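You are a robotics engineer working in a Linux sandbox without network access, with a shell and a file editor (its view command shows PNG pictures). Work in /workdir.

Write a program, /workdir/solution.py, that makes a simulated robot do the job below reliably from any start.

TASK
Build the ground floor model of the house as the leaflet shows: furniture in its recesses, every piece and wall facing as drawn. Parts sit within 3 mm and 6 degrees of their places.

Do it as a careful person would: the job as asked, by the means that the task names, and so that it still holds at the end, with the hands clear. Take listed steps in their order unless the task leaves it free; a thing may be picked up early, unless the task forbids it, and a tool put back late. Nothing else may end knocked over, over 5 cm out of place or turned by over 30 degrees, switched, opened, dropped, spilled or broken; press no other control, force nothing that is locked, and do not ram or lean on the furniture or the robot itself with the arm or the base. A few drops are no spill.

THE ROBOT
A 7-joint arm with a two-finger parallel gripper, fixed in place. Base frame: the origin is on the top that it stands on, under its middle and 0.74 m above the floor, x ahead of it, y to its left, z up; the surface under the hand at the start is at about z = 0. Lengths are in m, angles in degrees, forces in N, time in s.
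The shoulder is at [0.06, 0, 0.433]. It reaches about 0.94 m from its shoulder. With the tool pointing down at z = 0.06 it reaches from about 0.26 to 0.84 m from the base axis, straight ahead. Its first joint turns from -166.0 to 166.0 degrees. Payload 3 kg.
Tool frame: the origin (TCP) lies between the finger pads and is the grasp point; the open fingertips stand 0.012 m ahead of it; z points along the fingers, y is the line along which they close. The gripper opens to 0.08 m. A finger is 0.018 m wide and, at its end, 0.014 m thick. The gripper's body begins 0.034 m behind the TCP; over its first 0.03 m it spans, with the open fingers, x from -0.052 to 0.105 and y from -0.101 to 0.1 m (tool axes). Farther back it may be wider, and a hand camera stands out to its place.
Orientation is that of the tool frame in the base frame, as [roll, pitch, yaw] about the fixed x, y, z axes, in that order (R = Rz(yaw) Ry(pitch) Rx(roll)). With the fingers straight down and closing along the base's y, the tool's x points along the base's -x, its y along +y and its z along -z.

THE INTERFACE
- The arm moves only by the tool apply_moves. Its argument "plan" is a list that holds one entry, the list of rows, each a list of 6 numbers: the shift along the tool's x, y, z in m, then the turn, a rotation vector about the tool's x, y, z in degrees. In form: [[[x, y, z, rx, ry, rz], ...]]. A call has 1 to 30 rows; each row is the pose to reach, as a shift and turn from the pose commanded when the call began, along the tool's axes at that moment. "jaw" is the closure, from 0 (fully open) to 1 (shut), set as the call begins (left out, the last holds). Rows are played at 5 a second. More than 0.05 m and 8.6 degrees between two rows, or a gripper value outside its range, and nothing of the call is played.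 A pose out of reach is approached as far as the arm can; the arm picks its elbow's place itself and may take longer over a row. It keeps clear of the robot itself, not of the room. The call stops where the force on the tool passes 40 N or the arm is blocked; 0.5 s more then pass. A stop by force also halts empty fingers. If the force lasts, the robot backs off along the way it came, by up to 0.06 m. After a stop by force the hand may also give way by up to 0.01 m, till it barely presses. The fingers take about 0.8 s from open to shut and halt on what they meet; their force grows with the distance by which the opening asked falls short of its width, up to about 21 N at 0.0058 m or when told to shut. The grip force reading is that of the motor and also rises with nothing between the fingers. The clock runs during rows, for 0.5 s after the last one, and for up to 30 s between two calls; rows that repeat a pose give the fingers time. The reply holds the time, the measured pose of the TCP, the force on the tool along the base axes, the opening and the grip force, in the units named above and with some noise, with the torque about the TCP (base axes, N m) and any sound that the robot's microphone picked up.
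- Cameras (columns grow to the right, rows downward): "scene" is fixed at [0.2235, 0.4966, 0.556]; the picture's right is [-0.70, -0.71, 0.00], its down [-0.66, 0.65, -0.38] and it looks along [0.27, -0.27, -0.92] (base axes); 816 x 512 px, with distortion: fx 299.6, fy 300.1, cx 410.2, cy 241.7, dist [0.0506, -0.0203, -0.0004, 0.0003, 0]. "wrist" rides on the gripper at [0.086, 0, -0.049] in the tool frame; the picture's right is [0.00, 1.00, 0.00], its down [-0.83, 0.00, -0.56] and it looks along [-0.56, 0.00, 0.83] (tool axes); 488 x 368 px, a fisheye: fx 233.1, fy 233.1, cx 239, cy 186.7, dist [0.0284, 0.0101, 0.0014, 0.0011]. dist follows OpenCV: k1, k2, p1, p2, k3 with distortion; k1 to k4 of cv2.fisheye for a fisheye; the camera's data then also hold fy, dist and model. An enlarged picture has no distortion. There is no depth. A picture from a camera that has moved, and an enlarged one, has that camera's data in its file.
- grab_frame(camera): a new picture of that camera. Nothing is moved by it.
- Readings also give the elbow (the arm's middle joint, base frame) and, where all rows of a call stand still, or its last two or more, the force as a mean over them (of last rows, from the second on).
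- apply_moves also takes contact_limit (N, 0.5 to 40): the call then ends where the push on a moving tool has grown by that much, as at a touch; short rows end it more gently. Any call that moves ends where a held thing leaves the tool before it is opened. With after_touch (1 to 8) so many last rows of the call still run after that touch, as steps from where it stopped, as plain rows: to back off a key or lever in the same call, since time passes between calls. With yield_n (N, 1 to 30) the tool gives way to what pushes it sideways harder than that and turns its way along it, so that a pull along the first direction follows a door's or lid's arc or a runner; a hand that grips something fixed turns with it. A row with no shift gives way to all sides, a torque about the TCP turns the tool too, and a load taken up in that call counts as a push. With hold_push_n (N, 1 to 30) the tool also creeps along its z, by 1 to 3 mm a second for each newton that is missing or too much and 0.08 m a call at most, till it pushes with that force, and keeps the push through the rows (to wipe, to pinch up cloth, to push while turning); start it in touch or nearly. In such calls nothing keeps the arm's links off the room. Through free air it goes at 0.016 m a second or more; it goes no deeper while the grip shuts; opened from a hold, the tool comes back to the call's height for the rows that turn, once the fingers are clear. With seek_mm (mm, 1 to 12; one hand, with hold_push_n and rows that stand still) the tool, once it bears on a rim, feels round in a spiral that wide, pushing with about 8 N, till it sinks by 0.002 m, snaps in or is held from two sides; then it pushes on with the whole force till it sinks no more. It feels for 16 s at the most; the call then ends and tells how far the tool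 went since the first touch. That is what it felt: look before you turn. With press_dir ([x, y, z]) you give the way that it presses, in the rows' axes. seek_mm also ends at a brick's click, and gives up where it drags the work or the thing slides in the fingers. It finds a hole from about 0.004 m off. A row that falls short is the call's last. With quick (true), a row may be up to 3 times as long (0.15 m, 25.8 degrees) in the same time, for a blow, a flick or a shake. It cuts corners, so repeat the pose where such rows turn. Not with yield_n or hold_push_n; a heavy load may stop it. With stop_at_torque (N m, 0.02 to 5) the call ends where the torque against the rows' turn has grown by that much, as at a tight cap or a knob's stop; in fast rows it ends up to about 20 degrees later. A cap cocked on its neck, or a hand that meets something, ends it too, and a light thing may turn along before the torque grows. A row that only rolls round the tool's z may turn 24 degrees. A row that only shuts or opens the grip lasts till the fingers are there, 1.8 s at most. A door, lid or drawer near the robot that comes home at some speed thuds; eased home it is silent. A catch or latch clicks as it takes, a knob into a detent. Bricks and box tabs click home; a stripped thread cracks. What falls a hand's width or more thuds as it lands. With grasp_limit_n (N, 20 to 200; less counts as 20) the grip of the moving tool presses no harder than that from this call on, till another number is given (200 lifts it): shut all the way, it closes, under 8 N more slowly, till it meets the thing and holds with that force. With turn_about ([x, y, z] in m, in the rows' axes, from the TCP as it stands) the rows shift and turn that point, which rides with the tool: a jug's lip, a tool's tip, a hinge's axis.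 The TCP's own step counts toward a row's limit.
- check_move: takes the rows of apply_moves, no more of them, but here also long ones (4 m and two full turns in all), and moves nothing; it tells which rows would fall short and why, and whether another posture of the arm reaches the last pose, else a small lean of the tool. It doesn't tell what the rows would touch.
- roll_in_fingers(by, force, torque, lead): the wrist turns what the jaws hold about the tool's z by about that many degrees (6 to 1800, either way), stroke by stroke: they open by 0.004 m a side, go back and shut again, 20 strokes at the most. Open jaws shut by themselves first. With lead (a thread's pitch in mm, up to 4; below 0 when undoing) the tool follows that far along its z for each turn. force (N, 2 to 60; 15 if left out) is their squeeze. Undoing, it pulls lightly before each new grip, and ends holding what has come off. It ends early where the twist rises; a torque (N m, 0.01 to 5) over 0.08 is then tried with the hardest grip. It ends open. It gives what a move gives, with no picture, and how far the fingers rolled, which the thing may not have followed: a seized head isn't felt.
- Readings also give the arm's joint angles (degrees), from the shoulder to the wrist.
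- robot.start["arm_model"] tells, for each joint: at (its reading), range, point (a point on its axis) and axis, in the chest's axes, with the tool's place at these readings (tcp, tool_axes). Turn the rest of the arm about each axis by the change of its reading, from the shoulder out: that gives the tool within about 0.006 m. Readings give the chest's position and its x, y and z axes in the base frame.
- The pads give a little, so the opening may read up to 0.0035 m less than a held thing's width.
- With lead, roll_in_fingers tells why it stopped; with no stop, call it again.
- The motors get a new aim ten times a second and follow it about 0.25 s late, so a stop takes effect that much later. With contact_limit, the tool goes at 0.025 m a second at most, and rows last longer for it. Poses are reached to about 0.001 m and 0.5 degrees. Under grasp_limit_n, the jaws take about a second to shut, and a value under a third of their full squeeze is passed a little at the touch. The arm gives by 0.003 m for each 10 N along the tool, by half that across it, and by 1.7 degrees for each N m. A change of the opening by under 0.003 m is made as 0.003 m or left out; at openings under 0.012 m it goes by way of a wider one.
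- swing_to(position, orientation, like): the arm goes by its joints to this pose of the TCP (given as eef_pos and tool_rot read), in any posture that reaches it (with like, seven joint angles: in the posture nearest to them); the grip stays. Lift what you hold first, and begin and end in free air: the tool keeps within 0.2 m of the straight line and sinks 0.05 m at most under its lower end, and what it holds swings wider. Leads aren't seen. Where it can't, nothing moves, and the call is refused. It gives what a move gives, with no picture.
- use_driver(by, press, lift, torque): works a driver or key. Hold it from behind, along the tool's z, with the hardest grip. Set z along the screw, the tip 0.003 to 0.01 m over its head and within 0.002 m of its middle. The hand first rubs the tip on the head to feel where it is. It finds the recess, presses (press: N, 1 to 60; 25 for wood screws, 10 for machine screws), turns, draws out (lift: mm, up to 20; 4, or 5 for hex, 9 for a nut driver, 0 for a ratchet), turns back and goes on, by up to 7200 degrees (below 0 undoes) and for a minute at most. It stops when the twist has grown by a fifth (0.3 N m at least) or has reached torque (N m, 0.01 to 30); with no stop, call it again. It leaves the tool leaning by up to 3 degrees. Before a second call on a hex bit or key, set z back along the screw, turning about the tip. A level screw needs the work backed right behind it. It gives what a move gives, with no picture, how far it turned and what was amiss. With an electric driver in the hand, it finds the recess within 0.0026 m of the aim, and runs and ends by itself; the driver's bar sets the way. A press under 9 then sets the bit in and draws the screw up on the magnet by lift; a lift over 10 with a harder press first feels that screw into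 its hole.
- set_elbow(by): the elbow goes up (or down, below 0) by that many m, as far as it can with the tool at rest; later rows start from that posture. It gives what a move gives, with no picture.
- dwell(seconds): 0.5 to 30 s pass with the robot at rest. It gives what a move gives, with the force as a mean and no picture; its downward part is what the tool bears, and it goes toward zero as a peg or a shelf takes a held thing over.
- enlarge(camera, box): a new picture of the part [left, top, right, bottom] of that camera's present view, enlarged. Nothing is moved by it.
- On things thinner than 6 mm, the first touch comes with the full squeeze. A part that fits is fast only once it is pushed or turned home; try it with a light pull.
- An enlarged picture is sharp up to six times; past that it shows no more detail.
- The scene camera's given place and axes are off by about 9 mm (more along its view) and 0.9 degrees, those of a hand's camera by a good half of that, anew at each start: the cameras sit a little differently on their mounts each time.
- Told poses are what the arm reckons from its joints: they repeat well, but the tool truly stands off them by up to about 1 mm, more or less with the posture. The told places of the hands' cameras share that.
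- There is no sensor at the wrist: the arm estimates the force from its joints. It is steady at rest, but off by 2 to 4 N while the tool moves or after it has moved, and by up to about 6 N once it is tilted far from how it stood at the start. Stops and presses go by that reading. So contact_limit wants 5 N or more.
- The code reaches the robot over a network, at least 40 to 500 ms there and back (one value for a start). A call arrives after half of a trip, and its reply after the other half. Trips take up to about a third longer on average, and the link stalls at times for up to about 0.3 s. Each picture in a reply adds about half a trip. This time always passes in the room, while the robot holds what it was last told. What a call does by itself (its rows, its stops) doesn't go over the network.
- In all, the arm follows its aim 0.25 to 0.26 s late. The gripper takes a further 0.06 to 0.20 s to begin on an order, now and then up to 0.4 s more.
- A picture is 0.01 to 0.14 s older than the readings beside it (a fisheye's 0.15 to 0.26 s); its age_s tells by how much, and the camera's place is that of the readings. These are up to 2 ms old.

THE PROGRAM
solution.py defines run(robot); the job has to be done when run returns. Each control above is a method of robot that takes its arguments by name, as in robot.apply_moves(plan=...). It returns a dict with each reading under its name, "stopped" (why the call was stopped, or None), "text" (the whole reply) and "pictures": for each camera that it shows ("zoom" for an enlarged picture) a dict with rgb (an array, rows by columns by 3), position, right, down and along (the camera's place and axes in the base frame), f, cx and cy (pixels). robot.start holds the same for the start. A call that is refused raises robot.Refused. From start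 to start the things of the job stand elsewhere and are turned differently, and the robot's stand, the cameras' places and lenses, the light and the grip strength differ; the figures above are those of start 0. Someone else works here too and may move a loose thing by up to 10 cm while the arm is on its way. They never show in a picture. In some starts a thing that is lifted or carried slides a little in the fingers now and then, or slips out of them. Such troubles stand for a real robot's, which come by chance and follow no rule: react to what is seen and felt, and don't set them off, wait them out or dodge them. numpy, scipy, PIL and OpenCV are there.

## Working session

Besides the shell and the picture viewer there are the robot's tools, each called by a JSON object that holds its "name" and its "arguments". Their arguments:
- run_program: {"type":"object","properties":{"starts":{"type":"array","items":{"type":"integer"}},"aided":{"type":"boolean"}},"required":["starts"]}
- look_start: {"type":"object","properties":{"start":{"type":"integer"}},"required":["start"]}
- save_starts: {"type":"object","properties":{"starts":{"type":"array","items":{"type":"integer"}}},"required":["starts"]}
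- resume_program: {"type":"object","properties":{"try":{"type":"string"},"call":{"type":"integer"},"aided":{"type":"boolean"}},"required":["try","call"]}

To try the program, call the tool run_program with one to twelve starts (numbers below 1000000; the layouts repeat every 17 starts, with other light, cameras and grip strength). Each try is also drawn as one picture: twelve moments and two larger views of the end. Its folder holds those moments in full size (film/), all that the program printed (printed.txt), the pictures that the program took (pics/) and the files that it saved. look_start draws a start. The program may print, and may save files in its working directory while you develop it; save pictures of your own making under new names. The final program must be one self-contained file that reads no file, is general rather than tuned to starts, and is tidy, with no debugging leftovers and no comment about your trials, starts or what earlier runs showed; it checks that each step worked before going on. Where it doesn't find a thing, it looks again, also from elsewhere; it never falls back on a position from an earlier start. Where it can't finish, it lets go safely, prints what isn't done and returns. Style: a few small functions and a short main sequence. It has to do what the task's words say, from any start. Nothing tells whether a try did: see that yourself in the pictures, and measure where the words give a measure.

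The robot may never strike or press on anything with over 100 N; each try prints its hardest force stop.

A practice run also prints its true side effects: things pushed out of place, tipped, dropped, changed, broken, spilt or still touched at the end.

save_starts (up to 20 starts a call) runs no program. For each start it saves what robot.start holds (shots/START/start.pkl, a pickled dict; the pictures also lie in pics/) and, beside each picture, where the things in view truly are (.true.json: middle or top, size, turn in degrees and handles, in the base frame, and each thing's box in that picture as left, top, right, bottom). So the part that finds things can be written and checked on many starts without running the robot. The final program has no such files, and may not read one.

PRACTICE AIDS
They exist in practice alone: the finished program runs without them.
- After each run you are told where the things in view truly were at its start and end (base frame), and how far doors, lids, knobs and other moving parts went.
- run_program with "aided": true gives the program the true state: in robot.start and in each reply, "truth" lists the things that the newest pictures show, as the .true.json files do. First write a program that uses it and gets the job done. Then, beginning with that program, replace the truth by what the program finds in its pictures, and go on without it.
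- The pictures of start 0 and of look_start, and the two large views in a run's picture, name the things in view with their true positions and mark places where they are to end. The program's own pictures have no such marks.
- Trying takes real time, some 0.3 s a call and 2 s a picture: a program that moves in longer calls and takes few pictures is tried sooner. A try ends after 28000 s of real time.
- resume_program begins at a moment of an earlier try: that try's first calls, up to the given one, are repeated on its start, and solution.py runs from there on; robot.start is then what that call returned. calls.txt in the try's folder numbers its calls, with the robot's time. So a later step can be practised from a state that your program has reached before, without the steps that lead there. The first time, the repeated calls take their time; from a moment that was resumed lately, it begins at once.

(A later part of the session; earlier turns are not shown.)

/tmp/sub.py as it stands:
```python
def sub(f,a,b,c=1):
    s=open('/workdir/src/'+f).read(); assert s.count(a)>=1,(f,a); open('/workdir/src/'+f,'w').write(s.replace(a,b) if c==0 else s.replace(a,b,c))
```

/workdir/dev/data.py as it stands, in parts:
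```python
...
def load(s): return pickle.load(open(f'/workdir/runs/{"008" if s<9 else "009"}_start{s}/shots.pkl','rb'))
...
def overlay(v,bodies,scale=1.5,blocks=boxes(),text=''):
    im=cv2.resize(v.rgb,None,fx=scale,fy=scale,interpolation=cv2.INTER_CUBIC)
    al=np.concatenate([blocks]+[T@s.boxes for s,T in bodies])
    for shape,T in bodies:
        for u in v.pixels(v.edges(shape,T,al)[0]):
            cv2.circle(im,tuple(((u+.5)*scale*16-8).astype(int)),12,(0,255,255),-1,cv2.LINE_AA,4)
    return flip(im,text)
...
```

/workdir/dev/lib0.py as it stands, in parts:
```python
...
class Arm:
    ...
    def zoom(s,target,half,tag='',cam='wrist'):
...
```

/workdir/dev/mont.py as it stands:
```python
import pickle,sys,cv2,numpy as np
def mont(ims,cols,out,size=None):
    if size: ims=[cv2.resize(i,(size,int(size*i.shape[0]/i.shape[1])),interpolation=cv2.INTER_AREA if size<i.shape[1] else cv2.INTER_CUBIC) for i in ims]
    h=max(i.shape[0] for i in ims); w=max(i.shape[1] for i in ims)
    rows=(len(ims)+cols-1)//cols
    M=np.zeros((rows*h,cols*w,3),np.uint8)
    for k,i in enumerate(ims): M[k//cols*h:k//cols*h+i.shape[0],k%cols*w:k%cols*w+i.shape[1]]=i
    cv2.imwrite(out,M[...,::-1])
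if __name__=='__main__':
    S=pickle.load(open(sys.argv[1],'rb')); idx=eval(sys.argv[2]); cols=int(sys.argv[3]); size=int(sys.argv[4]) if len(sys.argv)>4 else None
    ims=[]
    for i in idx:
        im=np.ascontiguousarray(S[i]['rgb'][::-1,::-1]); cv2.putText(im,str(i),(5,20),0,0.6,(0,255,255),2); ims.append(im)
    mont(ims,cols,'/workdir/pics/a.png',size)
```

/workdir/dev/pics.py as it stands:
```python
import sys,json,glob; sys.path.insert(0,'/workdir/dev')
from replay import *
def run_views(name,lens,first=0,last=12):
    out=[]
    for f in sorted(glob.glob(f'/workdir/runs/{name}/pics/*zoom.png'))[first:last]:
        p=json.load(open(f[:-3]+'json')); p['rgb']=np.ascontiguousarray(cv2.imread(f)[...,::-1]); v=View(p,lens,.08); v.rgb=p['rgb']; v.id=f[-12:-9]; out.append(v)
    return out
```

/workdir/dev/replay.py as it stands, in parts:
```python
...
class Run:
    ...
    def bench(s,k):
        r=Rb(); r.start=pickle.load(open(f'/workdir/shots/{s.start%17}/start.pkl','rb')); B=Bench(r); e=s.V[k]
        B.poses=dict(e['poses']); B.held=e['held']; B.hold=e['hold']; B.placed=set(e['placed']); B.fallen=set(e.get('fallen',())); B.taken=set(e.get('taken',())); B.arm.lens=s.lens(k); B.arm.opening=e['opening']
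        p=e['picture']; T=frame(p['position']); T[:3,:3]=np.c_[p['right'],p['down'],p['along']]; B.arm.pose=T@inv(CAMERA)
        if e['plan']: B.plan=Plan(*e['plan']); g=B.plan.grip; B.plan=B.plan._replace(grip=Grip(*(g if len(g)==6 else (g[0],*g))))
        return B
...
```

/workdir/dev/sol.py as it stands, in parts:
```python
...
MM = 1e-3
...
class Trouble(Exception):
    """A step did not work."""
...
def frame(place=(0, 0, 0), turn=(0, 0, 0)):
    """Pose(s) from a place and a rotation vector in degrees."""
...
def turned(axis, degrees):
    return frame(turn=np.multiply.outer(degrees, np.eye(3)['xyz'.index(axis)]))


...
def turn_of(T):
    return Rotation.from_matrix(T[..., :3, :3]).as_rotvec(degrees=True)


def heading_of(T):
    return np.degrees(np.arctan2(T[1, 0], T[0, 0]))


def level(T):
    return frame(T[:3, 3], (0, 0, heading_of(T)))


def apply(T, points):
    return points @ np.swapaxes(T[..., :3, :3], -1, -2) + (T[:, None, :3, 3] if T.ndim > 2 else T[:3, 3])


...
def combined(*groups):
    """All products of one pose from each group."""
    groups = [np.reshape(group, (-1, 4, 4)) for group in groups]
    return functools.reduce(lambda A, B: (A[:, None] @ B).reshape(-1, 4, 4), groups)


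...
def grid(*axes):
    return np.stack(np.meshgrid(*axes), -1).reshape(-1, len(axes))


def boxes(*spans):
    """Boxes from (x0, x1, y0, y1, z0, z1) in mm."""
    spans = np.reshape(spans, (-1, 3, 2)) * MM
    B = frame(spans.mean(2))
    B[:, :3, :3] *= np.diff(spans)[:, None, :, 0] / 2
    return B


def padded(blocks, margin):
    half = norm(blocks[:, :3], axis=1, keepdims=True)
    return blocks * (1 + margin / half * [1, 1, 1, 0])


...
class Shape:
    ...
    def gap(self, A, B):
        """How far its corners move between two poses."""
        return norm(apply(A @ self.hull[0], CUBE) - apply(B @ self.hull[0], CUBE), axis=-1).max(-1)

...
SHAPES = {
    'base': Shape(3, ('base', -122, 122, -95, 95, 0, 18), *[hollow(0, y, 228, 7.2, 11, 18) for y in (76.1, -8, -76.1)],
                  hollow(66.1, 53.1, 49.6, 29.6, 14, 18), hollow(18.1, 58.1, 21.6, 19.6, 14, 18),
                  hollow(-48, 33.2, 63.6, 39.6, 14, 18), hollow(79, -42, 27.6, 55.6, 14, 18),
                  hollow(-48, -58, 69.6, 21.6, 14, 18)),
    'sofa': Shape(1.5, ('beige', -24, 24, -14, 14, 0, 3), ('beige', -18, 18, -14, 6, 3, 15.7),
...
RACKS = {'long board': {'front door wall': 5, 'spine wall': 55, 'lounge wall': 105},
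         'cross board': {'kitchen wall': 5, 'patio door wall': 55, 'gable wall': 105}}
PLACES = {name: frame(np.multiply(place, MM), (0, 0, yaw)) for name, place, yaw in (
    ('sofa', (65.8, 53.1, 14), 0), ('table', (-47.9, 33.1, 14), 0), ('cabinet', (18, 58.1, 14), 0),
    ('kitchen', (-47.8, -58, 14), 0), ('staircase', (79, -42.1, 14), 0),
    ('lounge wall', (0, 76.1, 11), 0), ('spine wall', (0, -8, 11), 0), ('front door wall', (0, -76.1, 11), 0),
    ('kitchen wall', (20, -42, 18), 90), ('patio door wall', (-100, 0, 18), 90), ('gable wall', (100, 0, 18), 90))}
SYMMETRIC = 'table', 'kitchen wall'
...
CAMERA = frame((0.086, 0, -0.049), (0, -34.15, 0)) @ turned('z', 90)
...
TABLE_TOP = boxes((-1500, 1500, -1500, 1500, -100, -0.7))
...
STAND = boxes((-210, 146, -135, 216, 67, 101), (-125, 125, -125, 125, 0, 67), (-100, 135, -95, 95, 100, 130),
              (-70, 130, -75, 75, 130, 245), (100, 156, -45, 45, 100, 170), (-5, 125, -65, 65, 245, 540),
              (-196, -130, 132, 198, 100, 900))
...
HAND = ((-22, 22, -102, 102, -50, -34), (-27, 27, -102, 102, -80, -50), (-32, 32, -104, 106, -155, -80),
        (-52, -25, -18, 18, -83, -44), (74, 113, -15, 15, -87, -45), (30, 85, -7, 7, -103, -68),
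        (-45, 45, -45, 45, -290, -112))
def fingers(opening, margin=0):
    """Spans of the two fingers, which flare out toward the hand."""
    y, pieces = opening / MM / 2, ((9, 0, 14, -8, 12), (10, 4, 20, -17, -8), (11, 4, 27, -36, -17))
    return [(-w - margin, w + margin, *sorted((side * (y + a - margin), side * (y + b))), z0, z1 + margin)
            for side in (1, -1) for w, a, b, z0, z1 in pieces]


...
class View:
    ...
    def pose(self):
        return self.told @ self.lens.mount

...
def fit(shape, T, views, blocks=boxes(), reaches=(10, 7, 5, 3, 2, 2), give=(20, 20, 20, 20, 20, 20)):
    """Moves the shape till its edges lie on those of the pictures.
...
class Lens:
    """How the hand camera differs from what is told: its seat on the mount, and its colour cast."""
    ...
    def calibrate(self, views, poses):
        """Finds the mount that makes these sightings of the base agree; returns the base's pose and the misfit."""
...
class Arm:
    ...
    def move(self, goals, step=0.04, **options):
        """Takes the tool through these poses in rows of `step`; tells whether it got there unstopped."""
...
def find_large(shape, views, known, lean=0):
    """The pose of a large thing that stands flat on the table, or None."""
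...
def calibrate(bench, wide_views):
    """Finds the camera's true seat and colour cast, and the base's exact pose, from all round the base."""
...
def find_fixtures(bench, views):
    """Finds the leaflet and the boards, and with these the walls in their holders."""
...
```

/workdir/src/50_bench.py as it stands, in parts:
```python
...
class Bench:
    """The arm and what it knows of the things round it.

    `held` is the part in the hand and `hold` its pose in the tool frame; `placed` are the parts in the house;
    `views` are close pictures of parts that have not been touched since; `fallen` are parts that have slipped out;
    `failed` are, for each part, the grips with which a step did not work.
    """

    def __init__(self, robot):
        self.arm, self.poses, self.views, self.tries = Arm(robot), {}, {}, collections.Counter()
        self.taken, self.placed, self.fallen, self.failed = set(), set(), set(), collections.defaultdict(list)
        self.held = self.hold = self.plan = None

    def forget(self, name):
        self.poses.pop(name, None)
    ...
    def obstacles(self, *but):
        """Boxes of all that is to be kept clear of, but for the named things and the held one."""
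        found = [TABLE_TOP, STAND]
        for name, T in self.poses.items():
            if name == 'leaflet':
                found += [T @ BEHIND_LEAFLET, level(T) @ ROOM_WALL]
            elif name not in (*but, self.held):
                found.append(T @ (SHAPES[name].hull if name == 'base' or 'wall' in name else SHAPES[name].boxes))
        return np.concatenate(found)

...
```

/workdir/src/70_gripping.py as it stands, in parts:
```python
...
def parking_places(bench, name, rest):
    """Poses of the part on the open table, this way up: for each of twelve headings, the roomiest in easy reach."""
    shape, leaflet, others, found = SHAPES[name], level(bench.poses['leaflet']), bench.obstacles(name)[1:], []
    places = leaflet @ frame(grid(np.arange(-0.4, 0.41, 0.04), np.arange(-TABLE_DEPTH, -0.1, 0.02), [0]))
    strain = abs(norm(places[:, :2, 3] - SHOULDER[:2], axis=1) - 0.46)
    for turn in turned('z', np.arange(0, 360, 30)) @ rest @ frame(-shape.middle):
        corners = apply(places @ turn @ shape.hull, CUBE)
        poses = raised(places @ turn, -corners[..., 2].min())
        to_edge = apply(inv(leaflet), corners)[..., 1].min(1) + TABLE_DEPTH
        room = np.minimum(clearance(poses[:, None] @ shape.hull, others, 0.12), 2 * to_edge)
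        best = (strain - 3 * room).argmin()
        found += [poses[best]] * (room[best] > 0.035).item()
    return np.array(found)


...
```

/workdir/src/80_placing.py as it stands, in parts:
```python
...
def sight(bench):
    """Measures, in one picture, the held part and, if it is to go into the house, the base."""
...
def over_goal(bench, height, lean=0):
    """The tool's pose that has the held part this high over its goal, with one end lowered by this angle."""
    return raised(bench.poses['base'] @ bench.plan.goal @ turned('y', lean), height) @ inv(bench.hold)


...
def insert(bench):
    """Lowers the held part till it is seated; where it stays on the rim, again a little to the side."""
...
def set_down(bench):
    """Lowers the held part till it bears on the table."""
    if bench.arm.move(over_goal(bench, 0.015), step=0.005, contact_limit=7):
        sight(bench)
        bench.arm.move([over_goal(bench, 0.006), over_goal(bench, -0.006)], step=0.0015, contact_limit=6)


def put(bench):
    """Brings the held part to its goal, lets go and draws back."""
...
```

```bash
cd /workdir && python3 - <<'E'
import sys; sys.path.insert(0,'/tmp')
from sub import sub
sub('80_placing.py','''    """Lowers the held part till it bears on the table."""
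    if bench.arm.move(over_goal(bench, 0.015), step=0.005, contact_limit=7):
        sight(bench)
        bench.arm.move([over_goal(bench, 0.006), over_goal(bench, -0.006)], step=0.0015, contact_limit=6)
''','''    """Lowers the held part till it bears on the table."""
    if bench.arm.move(over_goal(bench, 0.015), step=0.005, contact_limit=7):
        sight(bench)
        if bench.arm.move([over_goal(bench, 0.006), over_goal(bench, -0.015)], step=0.0015, contact_limit=6):
            bench.voids.append(frame(bench.arm.pose[:3, 3]) @ boxes((-80, 80) * 3))
            raise Trouble('there is no table under it')
''')
sub('50_bench.py','''    `failed` are, for each part, the grips with which a step did not work.
''','''    `failed` are, for each part, the grips with which a step did not work; `voids` are boxes where no table was felt.
''')
sub('50_bench.py','''        self.held = self.hold = self.plan = None
''','''        self.held, self.hold, self.plan, self.voids = None, None, None, []
''')
sub('50_bench.py','''        found = [TABLE_TOP, STAND]
''','''        found = [TABLE_TOP, STAND]
''')
sub('70_gripping.py','''    shape, leaflet, others, found = SHAPES[name], level(bench.poses['leaflet']), bench.obstacles(name)[1:], []
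''','''    shape, leaflet, found = SHAPES[name], level(bench.poses['leaflet']), []
    others = np.concatenate([bench.obstacles(name)[1:], *bench.voids])
''')
E
./build; cat > /tmp/l4.py <<'E'
import sys,time; sys.path.insert(0,'/workdir/dev')
from pics import *
def mk(vs,base):
    class A: pass
    B=Bench.__new__(Bench); B.arm=A(); B.arm.lens=vs[0].lens; B.poses={'base':base}; B.placed=set(); B.held=None; B.taken=set(); return B
out=[]
for d in sorted(glob.glob('runs/02[0-7]*'))[::-1][int(sys.argv[1])::2]:
    name=d[5:]; L=Lens(); vs=run_views(name,L,0,12)
    base=find_large(SHAPES['base'],vs[:1],[])
    if base is None: print(name,'no base in first view'); continue
    B=mk(vs,base); near=iter(vs[8:12]); B.look=lambda *a,**k: next(near)
    try:
        find_fixtures(B,vs[1:8]); P0=dict(B.poses); calibrate(B,vs[1:8]); find_fixtures(B,vs[1:8]); out.append((name,P0,dict(B.poses)))
    except Trouble as e: print(name,e,flush=True)
    pickle.dump(out,open(f'/tmp/fix{sys.argv[1]}.pkl','wb'))
E
export OMP_NUM_THREADS=1; (python3 /tmp/l4.py 0 & python3 /tmp/l4.py 1; wait)
```

```text
Still running in the background as job /tmp/bash_jobs.1000/19b9e3f8e90f (pid 10409).
```

```bash
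cd /workdir && cat /tmp/bash_jobs.1000/19b9e3f8e90f/std*; python3 - <<'E'
import sys,pickle; sys.path.insert(0,'dev')
from pics import *
o=pickle.load(open('/tmp/fix0.pkl','rb'))+pickle.load(open('/tmp/fix1.pkl','rb'))
for name,P0,P1 in sorted(o,key=lambda x:int(x[0].split('start')[1])%17):
    print(int(name.split('start')[1])%17,name[9:],*['| %4.0f %4.0f %4.0f (%2.0f)'%(*P1[k][:2,3]*1000,heading_of(P1[k]),SHAPES[k].gap(P0[k],P1[k])*1000) for k in ('base','leaflet',*RACKS)])
E
```

```text
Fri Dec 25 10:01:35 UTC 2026
0 68 |  433  258   92 ( 3) |  422  482    2 ( 8) |  104  316   -2 ( 4) |  681  303   -2 ( 4)
0 34 |  433  258   93 ( 8) |  430  481    2 (14) |  104  317   -2 ( 7) |  680  303   -2 ( 8)
1 69 |  491   98 -131 (12) |  672    1 -135 (10) |  717  330 -159 (11) |  295 -107 -136 (10)
1 1 |  491   97 -131 (13) |  668    0 -134 (10) |  715  330 -158 ( 9) |  298 -108 -136 ( 5)
2 70 |  376  322   -6 ( 4) |  395  479    3 (13) |   19  336    0 ( 4) |  651  295    0 ( 7)
2 19 |  378  323   -6 ( 5) |  398  481    3 ( 4) |   20  337    0 ( 5) |  654  296    0 ( 6)
2 2 |  378  322   -6 (10) |  398  480    3 ( 5) |   21  337    0 ( 6) |  654  295    0 ( 9)
3 3 |  524   84   49 ( 7) |  669    3 -132 ( 8) |  745  320 -126 ( 6) |  307 -116 -135 ( 7)
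3 3 |  524   84   49 ( 7) |  669    3 -132 ( 9) |  745  319 -126 ( 6) |  307 -115 -135 ( 9)
3 37 |  524   83   48 (10) |  670    2 -133 (14) |  745  318 -126 (16) |  307 -116 -135 (13)
3 71 |  525   84   48 (11) |  671    3 -132 (14) |  746  319 -126 (18) |  307 -116 -135 ( 7)
3 54 |  524   84   49 ( 5) |  671    3 -132 ( 5) |  746  320 -126 ( 5) |  307 -117 -135 ( 6)
4 72 |  477  248  -75 ( 7) |  457  474   -3 ( 7) |  156  302   -7 ( 6) |  742  302   -1 ( 7)
4 55 |  478  247  -75 ( 5) |  458  473   -3 ( 4) |  156  303   -8 ( 7) |  743  300   -1 ( 6)
4 55 |  478  247  -75 ( 5) |  458  473   -3 ( 5) |  156  303   -8 ( 6) |  743  300   -1 ( 6)
4 21 |  478  248  -75 ( 9) |  457  474   -3 (13) |  156  303   -7 ( 9) |  743  301   -1 (10)
5 5 |  265  413  -86 ( 7) |  471  406  -89 (10) |  293  714  -81 ( 7) |  303  140  -91 ( 5)
5 39 |  265  414  -86 ( 4) |  473  408  -90 ( 4) |  294  715  -81 ( 3) |  300  142  -92 ( 4)
6 23 |  498  292   78 ( 9) |  466  480    2 ( 7) |  120  302    0 ( 6) |  767  291    1 ( 9)
6 6 |  496  292   78 ( 9) |  464  481    2 (18) |  119  300    1 (12) |  765  292    1 (10)
6 57 |  497  293   78 (10) |  465  481    2 (10) |  120  301    1 ( 4) |  766  293    1 ( 7)
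7 58 |  372  288  -89 ( 8) |  395  467   -2 (12) |   38  308   -0 ( 7) |  664  309   -2 ( 9)
7 41 |  371  287  -89 ( 9) |  394  466   -2 ( 8) |   38  305    0 ( 5) |  662  309   -1 ( 5)
8 8 |  352  224  -83 ( 6) |  413  417    1 ( 7) |   78  252   -1 ( 7) |  654  262   -1 ( 5)
9 9 |  424  240    3 ( 7) |  477  482    3 (12) |  124  313    3 ( 7) |  705  296    0 ( 7)
9 60 |  424  240    3 (13) |  468  479    2 (24) |  123  313    3 (11) |  703  296   -0 (13)
9 26 |  423  239    3 ( 6) |  468  479    2 ( 6) |  123  312    3 ( 4) |  704  295    0 ( 6)
10 44 |  467  318 -179 (12) |  511  466    6 (11) |  127  290   -0 (17) |  754  295    0 (16)
10 61 |  467  318 -179 (10) |  512  466    6 (11) |  128  289   -0 ( 8) |  756  296    0 ( 9)
11 62 |  484  241    1 (13) |  478  468   -1 (13) |  179  310    6 (15) |  753  302   -1 (15)
11 28 |  484  243    0 (10) |  477  470   -1 (17) |  178  312    6 ( 9) |  753  303   -1 (10)
11 45 |  483  242    0 (13) |  477  468   -1 (11) |  177  311    6 (12) |  752  301   -1 (13)
12 63 |  459  304   -2 ( 6) |  485  470    1 ( 7) |  130  294   10 ( 6) |  733  298    1 ( 8)
12 12 |  459  305   -2 (11) |  484  471    1 (13) |  130  293   11 ( 3) |  732  300    1 (10)
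13 64 |  452  279   -4 ( 3) |  482  485   -0 ( 4) |  167  292  -10 ( 5) |  749  278   -1 ( 3)
14 14 |  495  258    0 (11) |  486  468   -3 ( 4) |  192  293  -13 ( 7) |  758  293   -0 (10)
14 31 |  496  256   -0 ( 4) |  487  467   -3 ( 8) |  193  292  -13 ( 5) |  759  291   -1 ( 5)
14 65 |  495  258    0 ( 7) |  487  468   -3 (16) |  193  293  -12 (10) |  758  294   -0 ( 7)
15 66 |  288  401 -176 ( 7) |  477  466  -90 ( 8) |  270  708  -61 ( 7) |  296  145  -90 ( 6)
15 15 |  287  400 -176 ( 6) |  476  464  -90 ( 8) |  270  707  -61 ( 7) |  295  144  -90 ( 6)
15 32 |  287  402 -176 ( 2) |  476  466  -90 ( 3) |  270  709  -62 ( 2) |  295  146  -90 ( 1)
16 50 |  479  294   89 ( 7) |  519  471    1 ( 9) |  203  297  -12 ( 9) |  783  313    4 ( 7)
16 33 |  480  293   88 (14) |  519  470    1 ( 5) |  204  296  -12 ( 9) |  785  311    4 ( 9)
16 67 |  479  293   89 ( 4) |  519  471    1 ( 7) |  203  297  -12 ( 4) |  784  312    4 ( 4)
16 16 |  479  293   89 (12) |  519  470    1 (11) |  203  296  -12 ( 8) |  784  312    4 (12)
```

```bash
cd /workdir && ./build && cp solution.py dev/final_v2.py && awk 'length>120' solution.py | wc -l && python3 -m pyflakes solution.py 2>&1 | head
```

```text
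0
python3.13: No module named pyflakes
```

{"name": "run_program", "arguments": {"starts": [73,74,75,76,77,86]}}

```text
start 73: the program ran to its end; ended at 1525 s after 575 calls; force stops 0; side effects: none; picture: runs/028_start73/film.png
truly, at the start (base frame, m): model base middle [0.265, 0.413, 0.009], turned -86.0 degrees; front door wall middle [0.299, 0.715, 0.04], turned -81.0 degrees; spine wall middle [0.348, 0.722, 0.04], turned -81.0 degrees; lounge wall middle [0.398, 0.73, 0.04], turned -81.0 degrees; kitchen wall middle [0.306, 0.141, 0.036], turned -91.0 degrees; patio door wall middle [0.356, 0.14, 0.036], turned -91.0 degrees; gable wall middle [0.406, 0.138, 0.036], turned -91.0 degrees; model table middle [0.211, 0.762, 0.023], turned -81.0 degrees; model kitchen middle [0.232, 0.606, 0.025], turned -92.0 degrees; model cabinet middle [0.258, 0.192, 0.037], turned 179.0 degrees; model sofa middle [0.163, 0.169, 0.022], turned 179.0 degrees; model staircase middle [0.194, 0.05, 0.034], turned -35.0 degrees
truly, at the end (base frame, m): model base middle [0.265, 0.413, 0.009], turned -86.0 degrees; front door wall middle [0.19, 0.408, 0.043], turned -86.0 degrees; spine wall middle [0.257, 0.413, 0.043], turned -86.0 degrees; lounge wall middle [0.341, 0.419, 0.043], turned -86.0 degrees; kitchen wall middle [0.225, 0.39, 0.046], turned 4.0 degrees; patio door wall middle [0.259, 0.513, 0.046], turned 4.0 degrees; gable wall middle [0.272, 0.314, 0.046], turned 4.0 degrees; model table middle [0.295, 0.463, 0.029], turned -86.0 degrees; model kitchen middle [0.204, 0.456, 0.031], turned 94.0 degrees; model cabinet middle [0.325, 0.399, 0.043], turned -86.0 degrees; model sofa middle [0.323, 0.35, 0.031], turned -86.0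 degrees; model staircase middle [0.228, 0.331, 0.04], turned -86.0 degrees; parts board middle [0.301, 0.141, 0.009], turned -91.0 degrees; leaflet middle [0.568, 0.407, 0.133], turned -90.0 degrees
spine wall: the arm was stopped on its way
spine wall: it has slipped out of the fingers
The ground floor is built.

start 74: the program ran to its end; ended at 1373 s after 529 calls; force stops 0; side effects: none; picture: runs/028_start74/film.png
truly, at the start (base frame, m): model base middle [0.497, 0.292, 0.009], turned 78.0 degrees; front door wall middle [0.12, 0.305, 0.04], turned 1.0 degrees; spine wall middle [0.119, 0.355, 0.04], turned 1.0 degrees; lounge wall middle [0.119, 0.405, 0.04], turned 1.0 degrees; kitchen wall middle [0.767, 0.297, 0.036], turned 1.0 degrees; patio door wall middle [0.766, 0.347, 0.036], turned 1.0 degrees; gable wall middle [0.766, 0.397, 0.036], turned 1.0 degrees; model table middle [0.278, 0.259, 0.015], turned 91.0 degrees; model kitchen middle [0.302, 0.08, 0.017], turned -33.0 degrees; model cabinet middle [0.722, 0.094, 0.029], turned -39.0 degrees; model sofa middle [0.767, 0.252, 0.025], turned -93.0 degrees; model staircase middle [0.884, 0.197, 0.034], turned 104.0 degrees; leaflet middle [0.462, 0.576, 0.133], turned 2.0 degrees; parts board middle [0.767, 0.292, 0.009], turned 1.0 degrees
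truly, at the end (base frame, m): model base middle [0.497, 0.292, 0.009], turned 78.0 degrees; front door wall middle [0.572, 0.277, 0.043], turned 78.0 degrees; spine wall middle [0.505, 0.29, 0.043], turned 78.0 degrees; lounge wall middle [0.423, 0.307, 0.043], turned 78.0 degrees; kitchen wall middle [0.543, 0.303, 0.046], turned 168.0 degrees; patio door wall middle [0.477, 0.194, 0.046], turned 168.0 degrees; gable wall middle [0.519, 0.39, 0.046], turned 168.0 degrees; model table middle [0.456, 0.252, 0.029], turned 78.0 degrees; model kitchen middle [0.544, 0.234, 0.031], turned -102.0 degrees; model cabinet middle [0.444, 0.321, 0.043], turned 78.0 degrees; model sofa middle [0.459, 0.368, 0.031], turned 78.0 degrees; model staircase middle [0.555, 0.361, 0.04], turned 78.0 degrees; leaflet middle [0.462, 0.576, 0.133], turned 2.0 degrees; parts board middle [0.767, 0.292, 0.009], turned 1.0 degrees; parts board middle [0.12, 0.3, 0.009], turned 1.0 degrees
spine wall: it does not go in
The ground floor is built.

start 75: the program ran to its end; ended at 1223 s after 424 calls; force stops 0; side effects: none; picture: runs/028_start75/film.png
truly, at the start (base frame, m): model base middle [0.371, 0.287, 0.009], turned -89.0 degrees; front door wall middle [0.038, 0.311, 0.04], turned 0.0 degrees; spine wall middle [0.038, 0.361, 0.04], turned 0.0 degrees; lounge wall middle [0.037, 0.411, 0.04], turned 0.0 degrees; kitchen wall middle [0.662, 0.313, 0.036], turned -2.0 degrees; patio door wall middle [0.663, 0.363, 0.036], turned -2.0 degrees; gable wall middle [0.665, 0.413, 0.036], turned -2.0 degrees; model table middle [0.189, 0.089, 0.015], turned 85.0 degrees; model kitchen middle [0.098, 0.231, 0.025], turned 0.0 degrees; model cabinet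 middle [0.591, 0.105, 0.029], turned 7.0 degrees; model sofa middle [0.663, 0.155, 0.02], turned -139.0 degrees; model staircase middle [0.782, 0.148, 0.013], turned -131.0 degrees; leaflet middle [0.398, 0.561, 0.133], turned -2.0 degrees; parts board middle [0.038, 0.306, 0.009], turned 0.0 degrees
truly, at the end (base frame, m): model base middle [0.371, 0.287, 0.009], turned -89.0 degrees; front door wall middle [0.295, 0.286, 0.043], turned -89.0 degrees; spine wall middle [0.363, 0.287, 0.043], turned -89.0 degrees; lounge wall middle [0.447, 0.289, 0.043], turned -89.0 degrees; kitchen wall middle [0.33, 0.267, 0.046], turned 1.0 degrees; patio door wall middle [0.369, 0.387, 0.046], turned 1.0 degrees; gable wall middle [0.373, 0.188, 0.046], turned 1.0 degrees; model table middle [0.403, 0.336, 0.029], turned 91.0 degrees; model kitchen middle [0.311, 0.335, 0.031], turned 91.0 degrees; model cabinet middle [0.429, 0.271, 0.043], turned -89.0 degrees; model sofa middle [0.425, 0.222, 0.031], turned -89.0 degrees; model staircase middle [0.33, 0.208, 0.04], turned -89.0 degrees; parts board middle [0.662, 0.308, 0.009], turned -2.0 degrees; leaflet middle [0.398, 0.561, 0.133], turned -2.0 degrees; parts board middle [0.038, 0.306, 0.009], turned 0.0 degrees
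The ground floor is built.

start 76: the program ran to its end; ended at 1577 s after 560 calls; force stops 0; side effects: none; picture: runs/028_start76/film.png
truly, at the start (base frame, m): model base middle [0.352, 0.224, 0.009], turned -83.0 degrees; front door wall middle [0.079, 0.257, 0.04], turned -1.0 degrees; spine wall middle [0.08, 0.307, 0.04], turned -1.0 degrees; lounge wall middle [0.081, 0.357, 0.04], turned -1.0 degrees; kitchen wall middle [0.654, 0.267, 0.036], turned -1.0 degrees; patio door wall middle [0.655, 0.317, 0.036], turned -1.0 degrees; gable wall middle [0.656, 0.367, 0.036], turned -1.0 degrees; model table middle [0.174, 0.086, 0.015], turned -57.0 degrees; model kitchen middle [0.198, 0.2, 0.025], turned 77.0 degrees; model cabinet middle [0.66, 0.199, 0.037], turned 84.0 degrees; model sofa middle [0.765, 0.156, 0.025], turned 54.0 degrees; model staircase middle [0.65, 0.093, 0.026], turned -96.0 degrees; leaflet middle [0.412, 0.513, 0.133], turned 1.0 degrees; parts board middle [0.079, 0.252, 0.009], turned -1.0 degrees
truly, at the end (base frame, m): model base middle [0.352, 0.224, 0.009], turned -83.0 degrees; front door wall middle [0.277, 0.214, 0.043], turned -83.0 degrees; spine wall middle [0.345, 0.224, 0.043], turned -83.0 degrees; lounge wall middle [0.428, 0.235, 0.043], turned -83.0 degrees; kitchen wall middle [0.314, 0.199, 0.046], turned 7.0 degrees; patio door wall middle [0.34, 0.324, 0.046], turned 8.0 degrees; gable wall middle [0.366, 0.126, 0.046], turned 8.0 degrees; model table middle [0.379, 0.276, 0.029], turned -83.0 degrees; model kitchen middle [0.289, 0.264, 0.031], turned 97.0 degrees; model cabinet middle [0.413, 0.214, 0.043], turned -82.0 degrees; model sofa middle [0.414, 0.165, 0.031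], turned -83.0 degrees; model staircase middle [0.321, 0.141, 0.04], turned -82.0 degrees; leaflet middle [0.412, 0.513, 0.133], turned 1.0 degrees; parts board middle [0.654, 0.262, 0.009], turned -1.0 degrees; parts board middle [0.079, 0.252, 0.009], turned -1.0 degrees
table: the hand is empty
table: it has slipped out of the fingers
table: it has moved
The ground floor is built.

start 77: the program ran to its end; ended at 1662 s after 550 calls; force stops 0; side effects: none; picture: runs/028_start77/film.png
truly, at the start (base frame, m): model base middle [0.424, 0.24, 0.009], turned 3.0 degrees; front door wall middle [0.124, 0.318, 0.04], turned 3.0 degrees; spine wall middle [0.121, 0.368, 0.04], turned 3.0 degrees; lounge wall middle [0.118, 0.418, 0.04], turned 3.0 degrees; kitchen wall middle [0.705, 0.3, 0.036], turned 0.0 degrees; patio door wall middle [0.705, 0.35, 0.036], turned 0.0 degrees; gable wall middle [0.705, 0.4, 0.036], turned 0.0 degrees; model table middle [0.222, 0.255, 0.023], turned 27.0 degrees; model kitchen middle [0.249, 0.09, 0.017], turned -28.0 degrees; model cabinet middle [0.707, 0.141, 0.029], turned -164.0 degrees; model sofa middle [0.588, 0.086, 0.017], turned 133.0 degrees; model staircase middle [0.818, 0.247, 0.034], turned 69.0 degrees; parts board middle [0.705, 0.295, 0.009], turned 0.0 degrees
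truly, at the end (base frame, m): model base middle [0.424, 0.24, 0.009], turned 3.0 degrees; front door wall middle [0.428, 0.164, 0.043], turned 3.0 degrees; spine wall middle [0.425, 0.232, 0.043], turned 3.0 degrees; lounge wall middle [0.421, 0.316, 0.043], turned 3.0 degrees; kitchen wall middle [0.447, 0.199, 0.046], turned 93.0 degrees; patio door wall middle [0.325, 0.235, 0.046], turned 93.0 degrees; gable wall middle [0.524, 0.245, 0.046], turned 93.0 degrees; model table middle [0.374, 0.27, 0.029], turned -177.0 degrees; model kitchen middle [0.379, 0.18, 0.031], turned -177.0 degrees; model cabinet middle [0.439, 0.298, 0.043], turned 3.0 degrees; model sofa middle [0.487, 0.296, 0.031], turned 3.0 degrees; model staircase middle [0.506, 0.202, 0.04], turned 3.0 degrees; parts board middle [0.705, 0.295, 0.009], turned 0.0 degrees; parts board middle [0.124, 0.313, 0.009], turned 3.0 degrees
sofa: the hand is empty
sofa: it has slipped out of the fingers
spine wall: the hand is empty
spine wall: it has slipped out of the fingers
The ground floor is built.

start 86: the program ran to its end; ended at 1340 s after 492 calls; force stops 0; side effects: none; picture: runs/028_start86/film.png
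truly, at the start (base frame, m): model base middle [0.491, 0.097, 0.009], turned -131.0 degrees; front door wall middle [0.717, 0.326, 0.04], turned -158.0 degrees; spine wall middle [0.736, 0.28, 0.04], turned -158.0 degrees; lounge wall middle [0.754, 0.233, 0.04], turned -158.0 degrees; kitchen wall middle [0.302, -0.112, 0.036], turned -136.0 degrees; patio door wall middle [0.337, -0.148, 0.036], turned -136.0 degrees; gable wall middle [0.372, -0.184, 0.036], turned -136.0 degrees; model table middle [0.744, 0.423, 0.023], turned -158.0 degrees; model kitchen middle [0.593, 0.39, 0.025], turned 143.0 degrees; model cabinet middle [0.27, -0.091, 0.037], turned -29.0 degrees; model sofa middle [0.186, -0.046, 0.025], turned 136.0 degrees; model staircase middle [0.269, 0.001, 0.034], turned 176.0 degrees; parts board middle [0.298, -0.109, 0.009], turned -136.0 degrees
truly, at the end (base frame, m): model base middle [0.491, 0.097, 0.009], turned -131.0 degrees; front door wall middle [0.434, 0.147, 0.043], turned -130.0 degrees; spine wall middle [0.486, 0.103, 0.043], turned -130.0 degrees; lounge wall middle [0.549, 0.048, 0.043], turned -130.0 degrees; kitchen wall middle [0.446, 0.11, 0.046], turned -41.0 degrees; patio door wall middle [0.556, 0.174, 0.046], turned -41.0 degrees; gable wall middle [0.427, 0.022, 0.046], turned -41.0 degrees; model table middle [0.548, 0.113, 0.029], turned 49.0 degrees; model kitchen middle [0.478, 0.171, 0.031], turned 49.0 degrees; model cabinet middle [0.524, 0.047, 0.043], turned -131.0 degrees; model sofa middle [0.489, 0.013, 0.031], turned -130.0 degrees; model staircase middle [0.408, 0.065, 0.04], turned -131.0 degrees; parts board middle [0.299, -0.109, 0.009], turned -136.0 degrees; leaflet middle [0.737, -0.066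, 0.133], turned -134.0 degrees
cabinet: it could not be picked up
The ground floor is built.
```

```bash
cd /workdir && cat > dev/chk.py <<'E'
import sys; sys.path.insert(0,'/workdir/dev')
from sol import *
N=['front door wall','spine wall','lounge wall','kitchen wall','patio door wall','gable wall','table','kitchen','cabinet','sofa','staircase']
for line in sys.stdin:
    s,rest=line.split(':'); v=np.array([[float(x) for x in p.split()] for p in rest.split(';')])
    B=frame((*v[0,:2]*MM,0),(0,0,v[0,3])); out=[]
    for n,r in zip(N,v[1:]):
        P=B@PLACES[n]; m=apply(P,SHAPES[n].middle)*1000; k=180 if n in SYMMETRIC else 360
        out.append((norm(m-r[:3]),abs((heading_of(P)-r[3]+k/2)%k-k/2),n))
    print(s,'worst %.1f mm (%s), %.0f deg'%(max(out)[0],max(out)[2],max(o[1] for o in out)))
E
python3 dev/chk.py <<'E'
73:265 413 9 -86;190 408 43 -86;257 413 43 -86;341 419 43 -86;225 390 46 4;259 513 46 4;272 314 46 4;295 463 29 -86;204 456 31 94;325 399 43 -86;323 350 31 -86;228 331 40 -86
74:497 292 9 78;572 277 43 78;505 290 43 78;423 307 43 78;543 303 46 168;477 194 46 168;519 390 46 168;456 252 29 78;544 234 31 -102;444 321 43 78;459 368 31 78;555 361 40 78
75:371 287 9 -89;295 286 43 -89;363 287 43 -89;447 289 43 -89;330 267 46 1;369 387 46 1;373 188 46 1;403 336 29 91;311 335 31 91;429 271 43 -89;425 222 31 -89;330 208 40 -89
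76:352 224 9 -83;277 214 43 -83;345 224 43 -83;428 235 43 -83;314 199 46 7;340 324 46 8;366 126 46 8;379 276 29 -83;289 264 31 97;413 214 43 -82;414 165 31 -83;321 141 40 -82
77:424 240 9 3;428 164 43 3;425 232 43 3;421 316 43 3;447 199 46 93;325 235 46 93;524 245 46 93;374 270 29 -177;379 180 31 -177;439 298 43 3;487 296 31 3;506 202 40 3
86:491 97 9 -131;434 147 43 -130;486 103 43 -130;549 48 43 -130;446 110 46 -41;556 174 46 -41;427 22 46 -41;548 113 29 49;478 171 31 49;524 47 43 -131;489 13 31 -130;408 65 40 -131
E
python3 - <<'E'
import sys; sys.path.insert(0,'/workdir/dev')
import cv2,numpy as np,glob
from mont import mont
fs=sorted(glob.glob('/workdir/runs/028_start74/pics/*zoom.png')); print(len(fs),[f[-12:-9] for f in fs])
fs=sorted(glob.glob('/workdir/runs/028_start86/pics/*zoom.png')); print(len(fs),[f[-12:-9] for f in fs])
E
```

```text
73 worst 1.5 mm (sofa), 180 deg
74 worst 1.4 mm (table), 180 deg
75 worst 1.8 mm (kitchen), 180 deg
76 worst 2.2 mm (gable wall), 180 deg
77 worst 1.1 mm (lounge wall), 180 deg
86 worst 2.0 mm (cabinet), 180 deg
108 ['002', '005', '010', '013', '018', '024', '029', '034', '039', '048', '054', '059', '062', '068', '074', '079', '082', '088', '092', '095', '101', '107', '114', '124', '126', '134', '141', '147', '149', '159', '166', '174', '176', '182', '186', '192', '195', '201', '207', '216', '218', '227', '233', '236', '243', '249', '252', '259', '268', '270', '273', '276', '280', '288', '295', '297', '306', '312', '320', '326', '332', '338', '344', '353', '362', '369', '382', '384', '391', '393', '397', '403', '406', '412', '414', '426', '431', '437', '441', '449', '455', '457', '466', '470', '474', '479', '485', '491', '493', '500', '505', '507', '513', '519', '525', '532', '534', '540', '544', '547', '552', '556', '562', '564',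 '570', '575', '577', '583']
108 ['005', '008', '013', '015', '021', '026', '031', '036', '041', '051', '055', '061', '064', '070', '074', '078', '081', '088', '093', '099', '104', '110', '114', '121', '130', '132', '138', '140', '143', '151', '153', '162', '169', '178', '180', '187', '192', '200', '205', '212', '218', '220', '229', '236', '244', '253', '260', '268', '276', '285', '290', '298', '300', '308', '312', '318', '320', '327', '331', '337', '342', '348', '350', '361', '363', '365', '371', '374', '379', '382', '390', '392', '394', '399', '405', '410', '412', '421', '426', '430', '432', '436', '443', '445', '451', '453', '457', '459', '462', '467', '473', '475', '481', '487', '491', '496', '501', '507', '509', '517', '521', '523', '526', '531', '535', '541', '543', '546']
```

```bash
cd /workdir && sed -i "s/abs((heading_of(P)-r\[3\]+k\/2)/abs((heading_of(P)+180*(n=='kitchen')-r[3]+k\/2)/" dev/chk.py && python3 dev/chk.py <<'E'
73:265 413 9 -86;190 408 43 -86;257 413 43 -86;341 419 43 -86;225 390 46 4;259 513 46 4;272 314 46 4;295 463 29 -86;204 456 31 94;325 399 43 -86;323 350 31 -86;228 331 40 -86
86:491 97 9 -131;434 147 43 -130;486 103 43 -130;549 48 43 -130;446 110 46 -41;556 174 46 -41;427 22 46 -41;548 113 29 49;478 171 31 49;524 47 43 -131;489 13 31 -130;408 65 40 -131
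E
cat > dev/zs.py <<'E'
import sys; sys.path.insert(0,'/workdir/dev')
import cv2,numpy as np,glob
from mont import mont
run,a,b,cols,size=sys.argv[1],*map(int,sys.argv[2:6]); ims=[]
for f in sorted(glob.glob(f'/workdir/runs/{run}/pics/*zoom.png'),key=lambda f:int(f.split('/')[-1].split('_')[0])):
    k=int(f.split('/')[-1].split('_')[0])
    if a<=k<=b:
        im=cv2.resize(cv2.imread(f)[...,::-1],(size,size),interpolation=cv2.INTER_AREA); cv2.putText(im,str(k),(3,16),0,.55,(0,255,255),2); ims.append(im)
mont(ims,cols,'/workdir/pics/a.png')
E
python3 dev/zs.py 028_start74 273 431 6 260
```

```text
73 worst 1.5 mm (sofa), 0 deg
86 worst 2.0 mm (cabinet), 1 deg
```

View /workdir/pics/a.png

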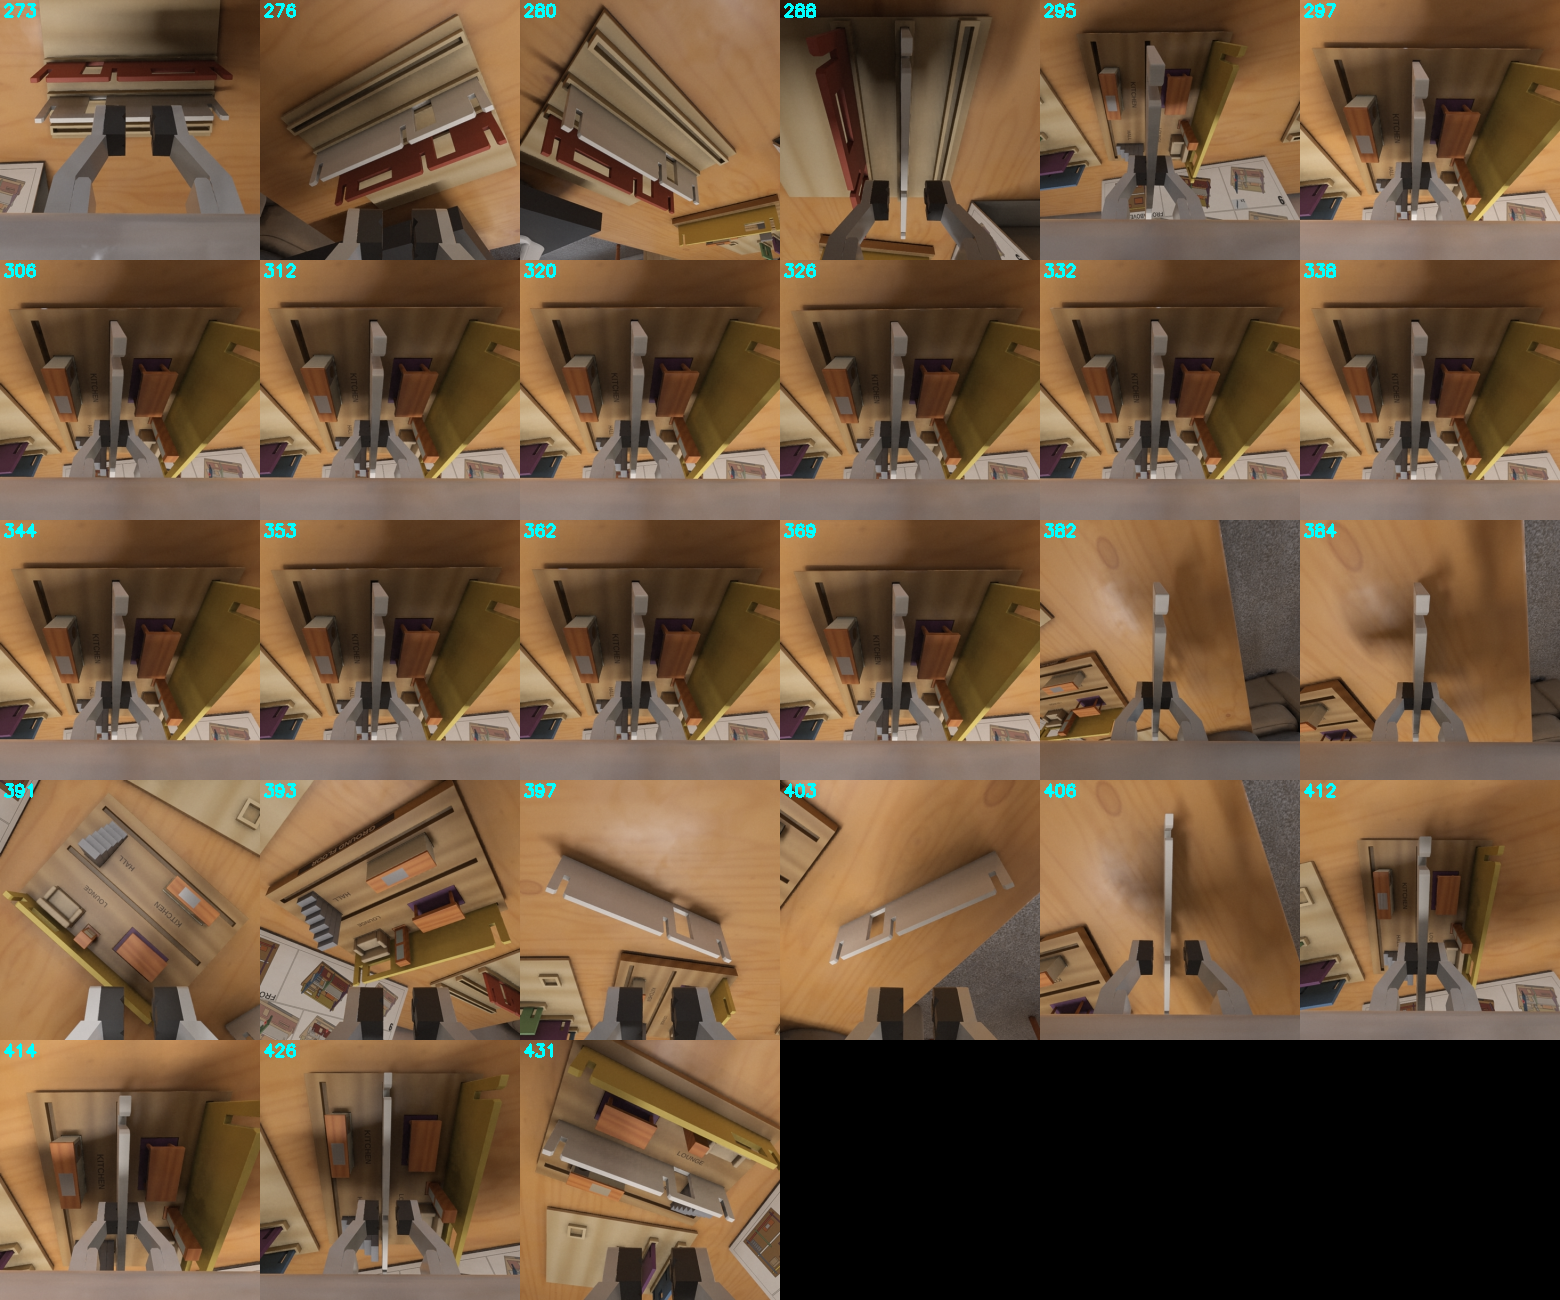

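```bash
cd /workdir && cat > /tmp/s74.py <<'E'
import sys,time; sys.path.insert(0,'/workdir/dev')
from pics import *
from mont import mont
def calib(vs,base):
    class A: pass
    B=Bench.__new__(Bench); B.arm=A(); B.arm.lens=vs[0].lens; B.poses={'base':base}; B.placed=set(); B.held=None
    near=iter(vs[8:12]); B.look=lambda *a,**k: next(near); calibrate(B,vs[1:8]); return B
name='028_start74'; L=Lens(); vs=run_views(name,L,0,12)
base=find_large(SHAPES['base'],vs[:1],[]); B=calib(vs,base); base0=B.poses['base']
print('mount',(L.mount[:3,3]*1000).round(1),turn_of(L.mount).round(2))
allv={v.id:v for v in run_views(name,L,50,82)}
def hand(v,op): v.hand=v.told@inv(CAMERA)@boxes(HAND[0],*fingers(op,.6))
sh=SHAPES['spine wall']; ims=[]
for i in ('297','306','344','414'):
    v=allv[i]; hand(v,.005); tool=v.told@inv(CAMERA); P=base0@PLACES['spine wall']
    print(i,'tool in place',((inv(P)@tool)[:3,3]*1000).round(1),'z',(inv(P)@tool)[:3,2].round(3),'y',(inv(P)@tool)[:3,1].round(3))
    end=np.sign((inv(P)@v.pose)[0,3])
    G=combined(P,frame(grid([-.006,0,.006],[0],[.009,.015,.021])),turned('y',[-6,-1.5,1.5,6]))
    F=sorted([fit(sh,g,[v],STAND,(14,10,7,5,3,2,2),(3,3,3,1,3,1)) for g in G],key=lambda f:-f[1])
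    for T,q in F[:4]: print('   q %.2f'%q,((inv(P)@T)[:3,3]*1000).round(1),turn_of(inv(P)@T).round(2))
    T=F[0][0]
    Bs,q=fit(SHAPES['base'],base0,[v],np.r_[STAND,padded(T@sh.boxes,.0025)],(10,7,5,3,2,2),(3,3,.1,.02,.02,1)); print('   base q %.2f'%q,((inv(base0)@Bs)[:3,3]*1000).round(1),turn_of(inv(base0)@Bs).round(2))
    if i in ('306','414'): ims.append(cv2.resize(overlay(v,[(sh,T),(SHAPES['base'],Bs)],1.5,text=i),(760,760),interpolation=cv2.INTER_AREA))
mont(ims,2,'pics/a.png')
E
python3 /tmp/s74.py; sed -n 266,300p runs/028_start74/calls.txt | tr '\n' ';'
```

```text
mount [ -5.1  -1.4 -12.9] [-0.16 -0.29  0.03]
297 tool in place [-29.5   1.4  63.8] z [ 0.001 -0.014 -1.   ] y [-0.008  1.    -0.014]
   q 0.82 [-0.2  1.  17.9] [ 0.22 -1.16  0.57]
   q 0.80 [-0.2  1.  16.8] [ 0.19 -0.92  0.56]
   q 0.80 [-0.5  1.  15.8] [ 0.15 -0.44  0.58]
   q 0.80 [-0.6  1.  16.1] [ 0.15 -0.51  0.58]
   base q 0.49 [-0.4  0.7  0.1] [-0.    0.    0.04]
306 tool in place [-30.8   1.1  62.7] z [ 0.017 -0.013 -1.   ] y [ 0.003  1.    -0.013]
   q 0.82 [-0.6  0.4 15.6] [ 0.23 -1.85 -0.04]
   q 0.82 [-0.5  0.4 16.2] [ 0.24 -2.15 -0.04]
   q 0.82 [-0.4  0.4 16. ] [ 0.24 -2.11 -0.04]
   q 0.82 [-0.8  0.4 15.3] [ 0.22 -1.67 -0.03]
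   base q 0.47 [-0.3  0.1  0.1] [-0.    0.   -0.01]
344 tool in place [-30.5   1.   62.7] z [-0.001 -0.018 -1.   ] y [ 0.001  1.    -0.018]
   q 0.82 [-0.2  0.2 15.6] [-0.05 -2.04  0.04]
   q 0.82 [ 0.1  0.2 16.1] [-0.02 -2.33  0.03]
   q 0.80 [-1.6  0.2 14.5] [-0.04 -0.47  0.04]
   q 0.79 [-1.7  0.2 12.4] [-0.14 -0.13  0.08]
   base q 0.48 [-0.6  0.3  0.1] [-0.    0.    0.02]
414 tool in place [-31.4  -0.1  69.5] z [-0.23  -0.001 -0.973] y [ 0.005  1.    -0.002]
   q 0.75 [ 0.4 -0.7 16. ] [ 0.02 -1.8  -0.59]
   q 0.75 [ 1.4 -0.7 16.6] [-0.05 -2.83 -0.59]
   q 0.74 [ 2.3 -0.8 20. ] [ 0.05 -3.98 -0.62]
   q 0.74 [ 1.3 -0.7 22. ] [ 0.71  0.08 -0.44]
   base q 0.48 [-0.5  0.   0. ] [-0. -0. -0.]
266 741.4 s apply_moves;267 742.8 s apply_moves;268 744.4 s apply_moves;269 745.8 s apply_moves;270 745.8 s enlarge;271 747.3 s apply_moves;272 748.9 s apply_moves;273 750.5 s apply_moves;274 751.9 s apply_moves;275 753.7 s apply_moves;276 755.1 s apply_moves;277 755.1 s enlarge;278 756.6 s apply_moves;279 758.2 s apply_moves;280 759.6 s apply_moves;281 761.4 s apply_moves;282 762.8 s apply_moves;283 762.9 s enlarge;284 764.4 s apply_moves;285 766.0 s apply_moves;286 767.1 s apply_moves;287 768.7 s apply_moves;288 770.3 s apply_moves;289 770.4 s enlarge;290 771.9 s apply_moves;291 773.5 s apply_moves;292 775.1 s apply_moves;293 776.7 s apply_moves;294 778.0 s apply_moves;295 778.1 s enlarge;296 779.6 s apply_moves;297 781.2 s apply_moves;298 782.4 s apply_moves;299 784.1 s apply_moves;300 785.5 s apply_moves;
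```

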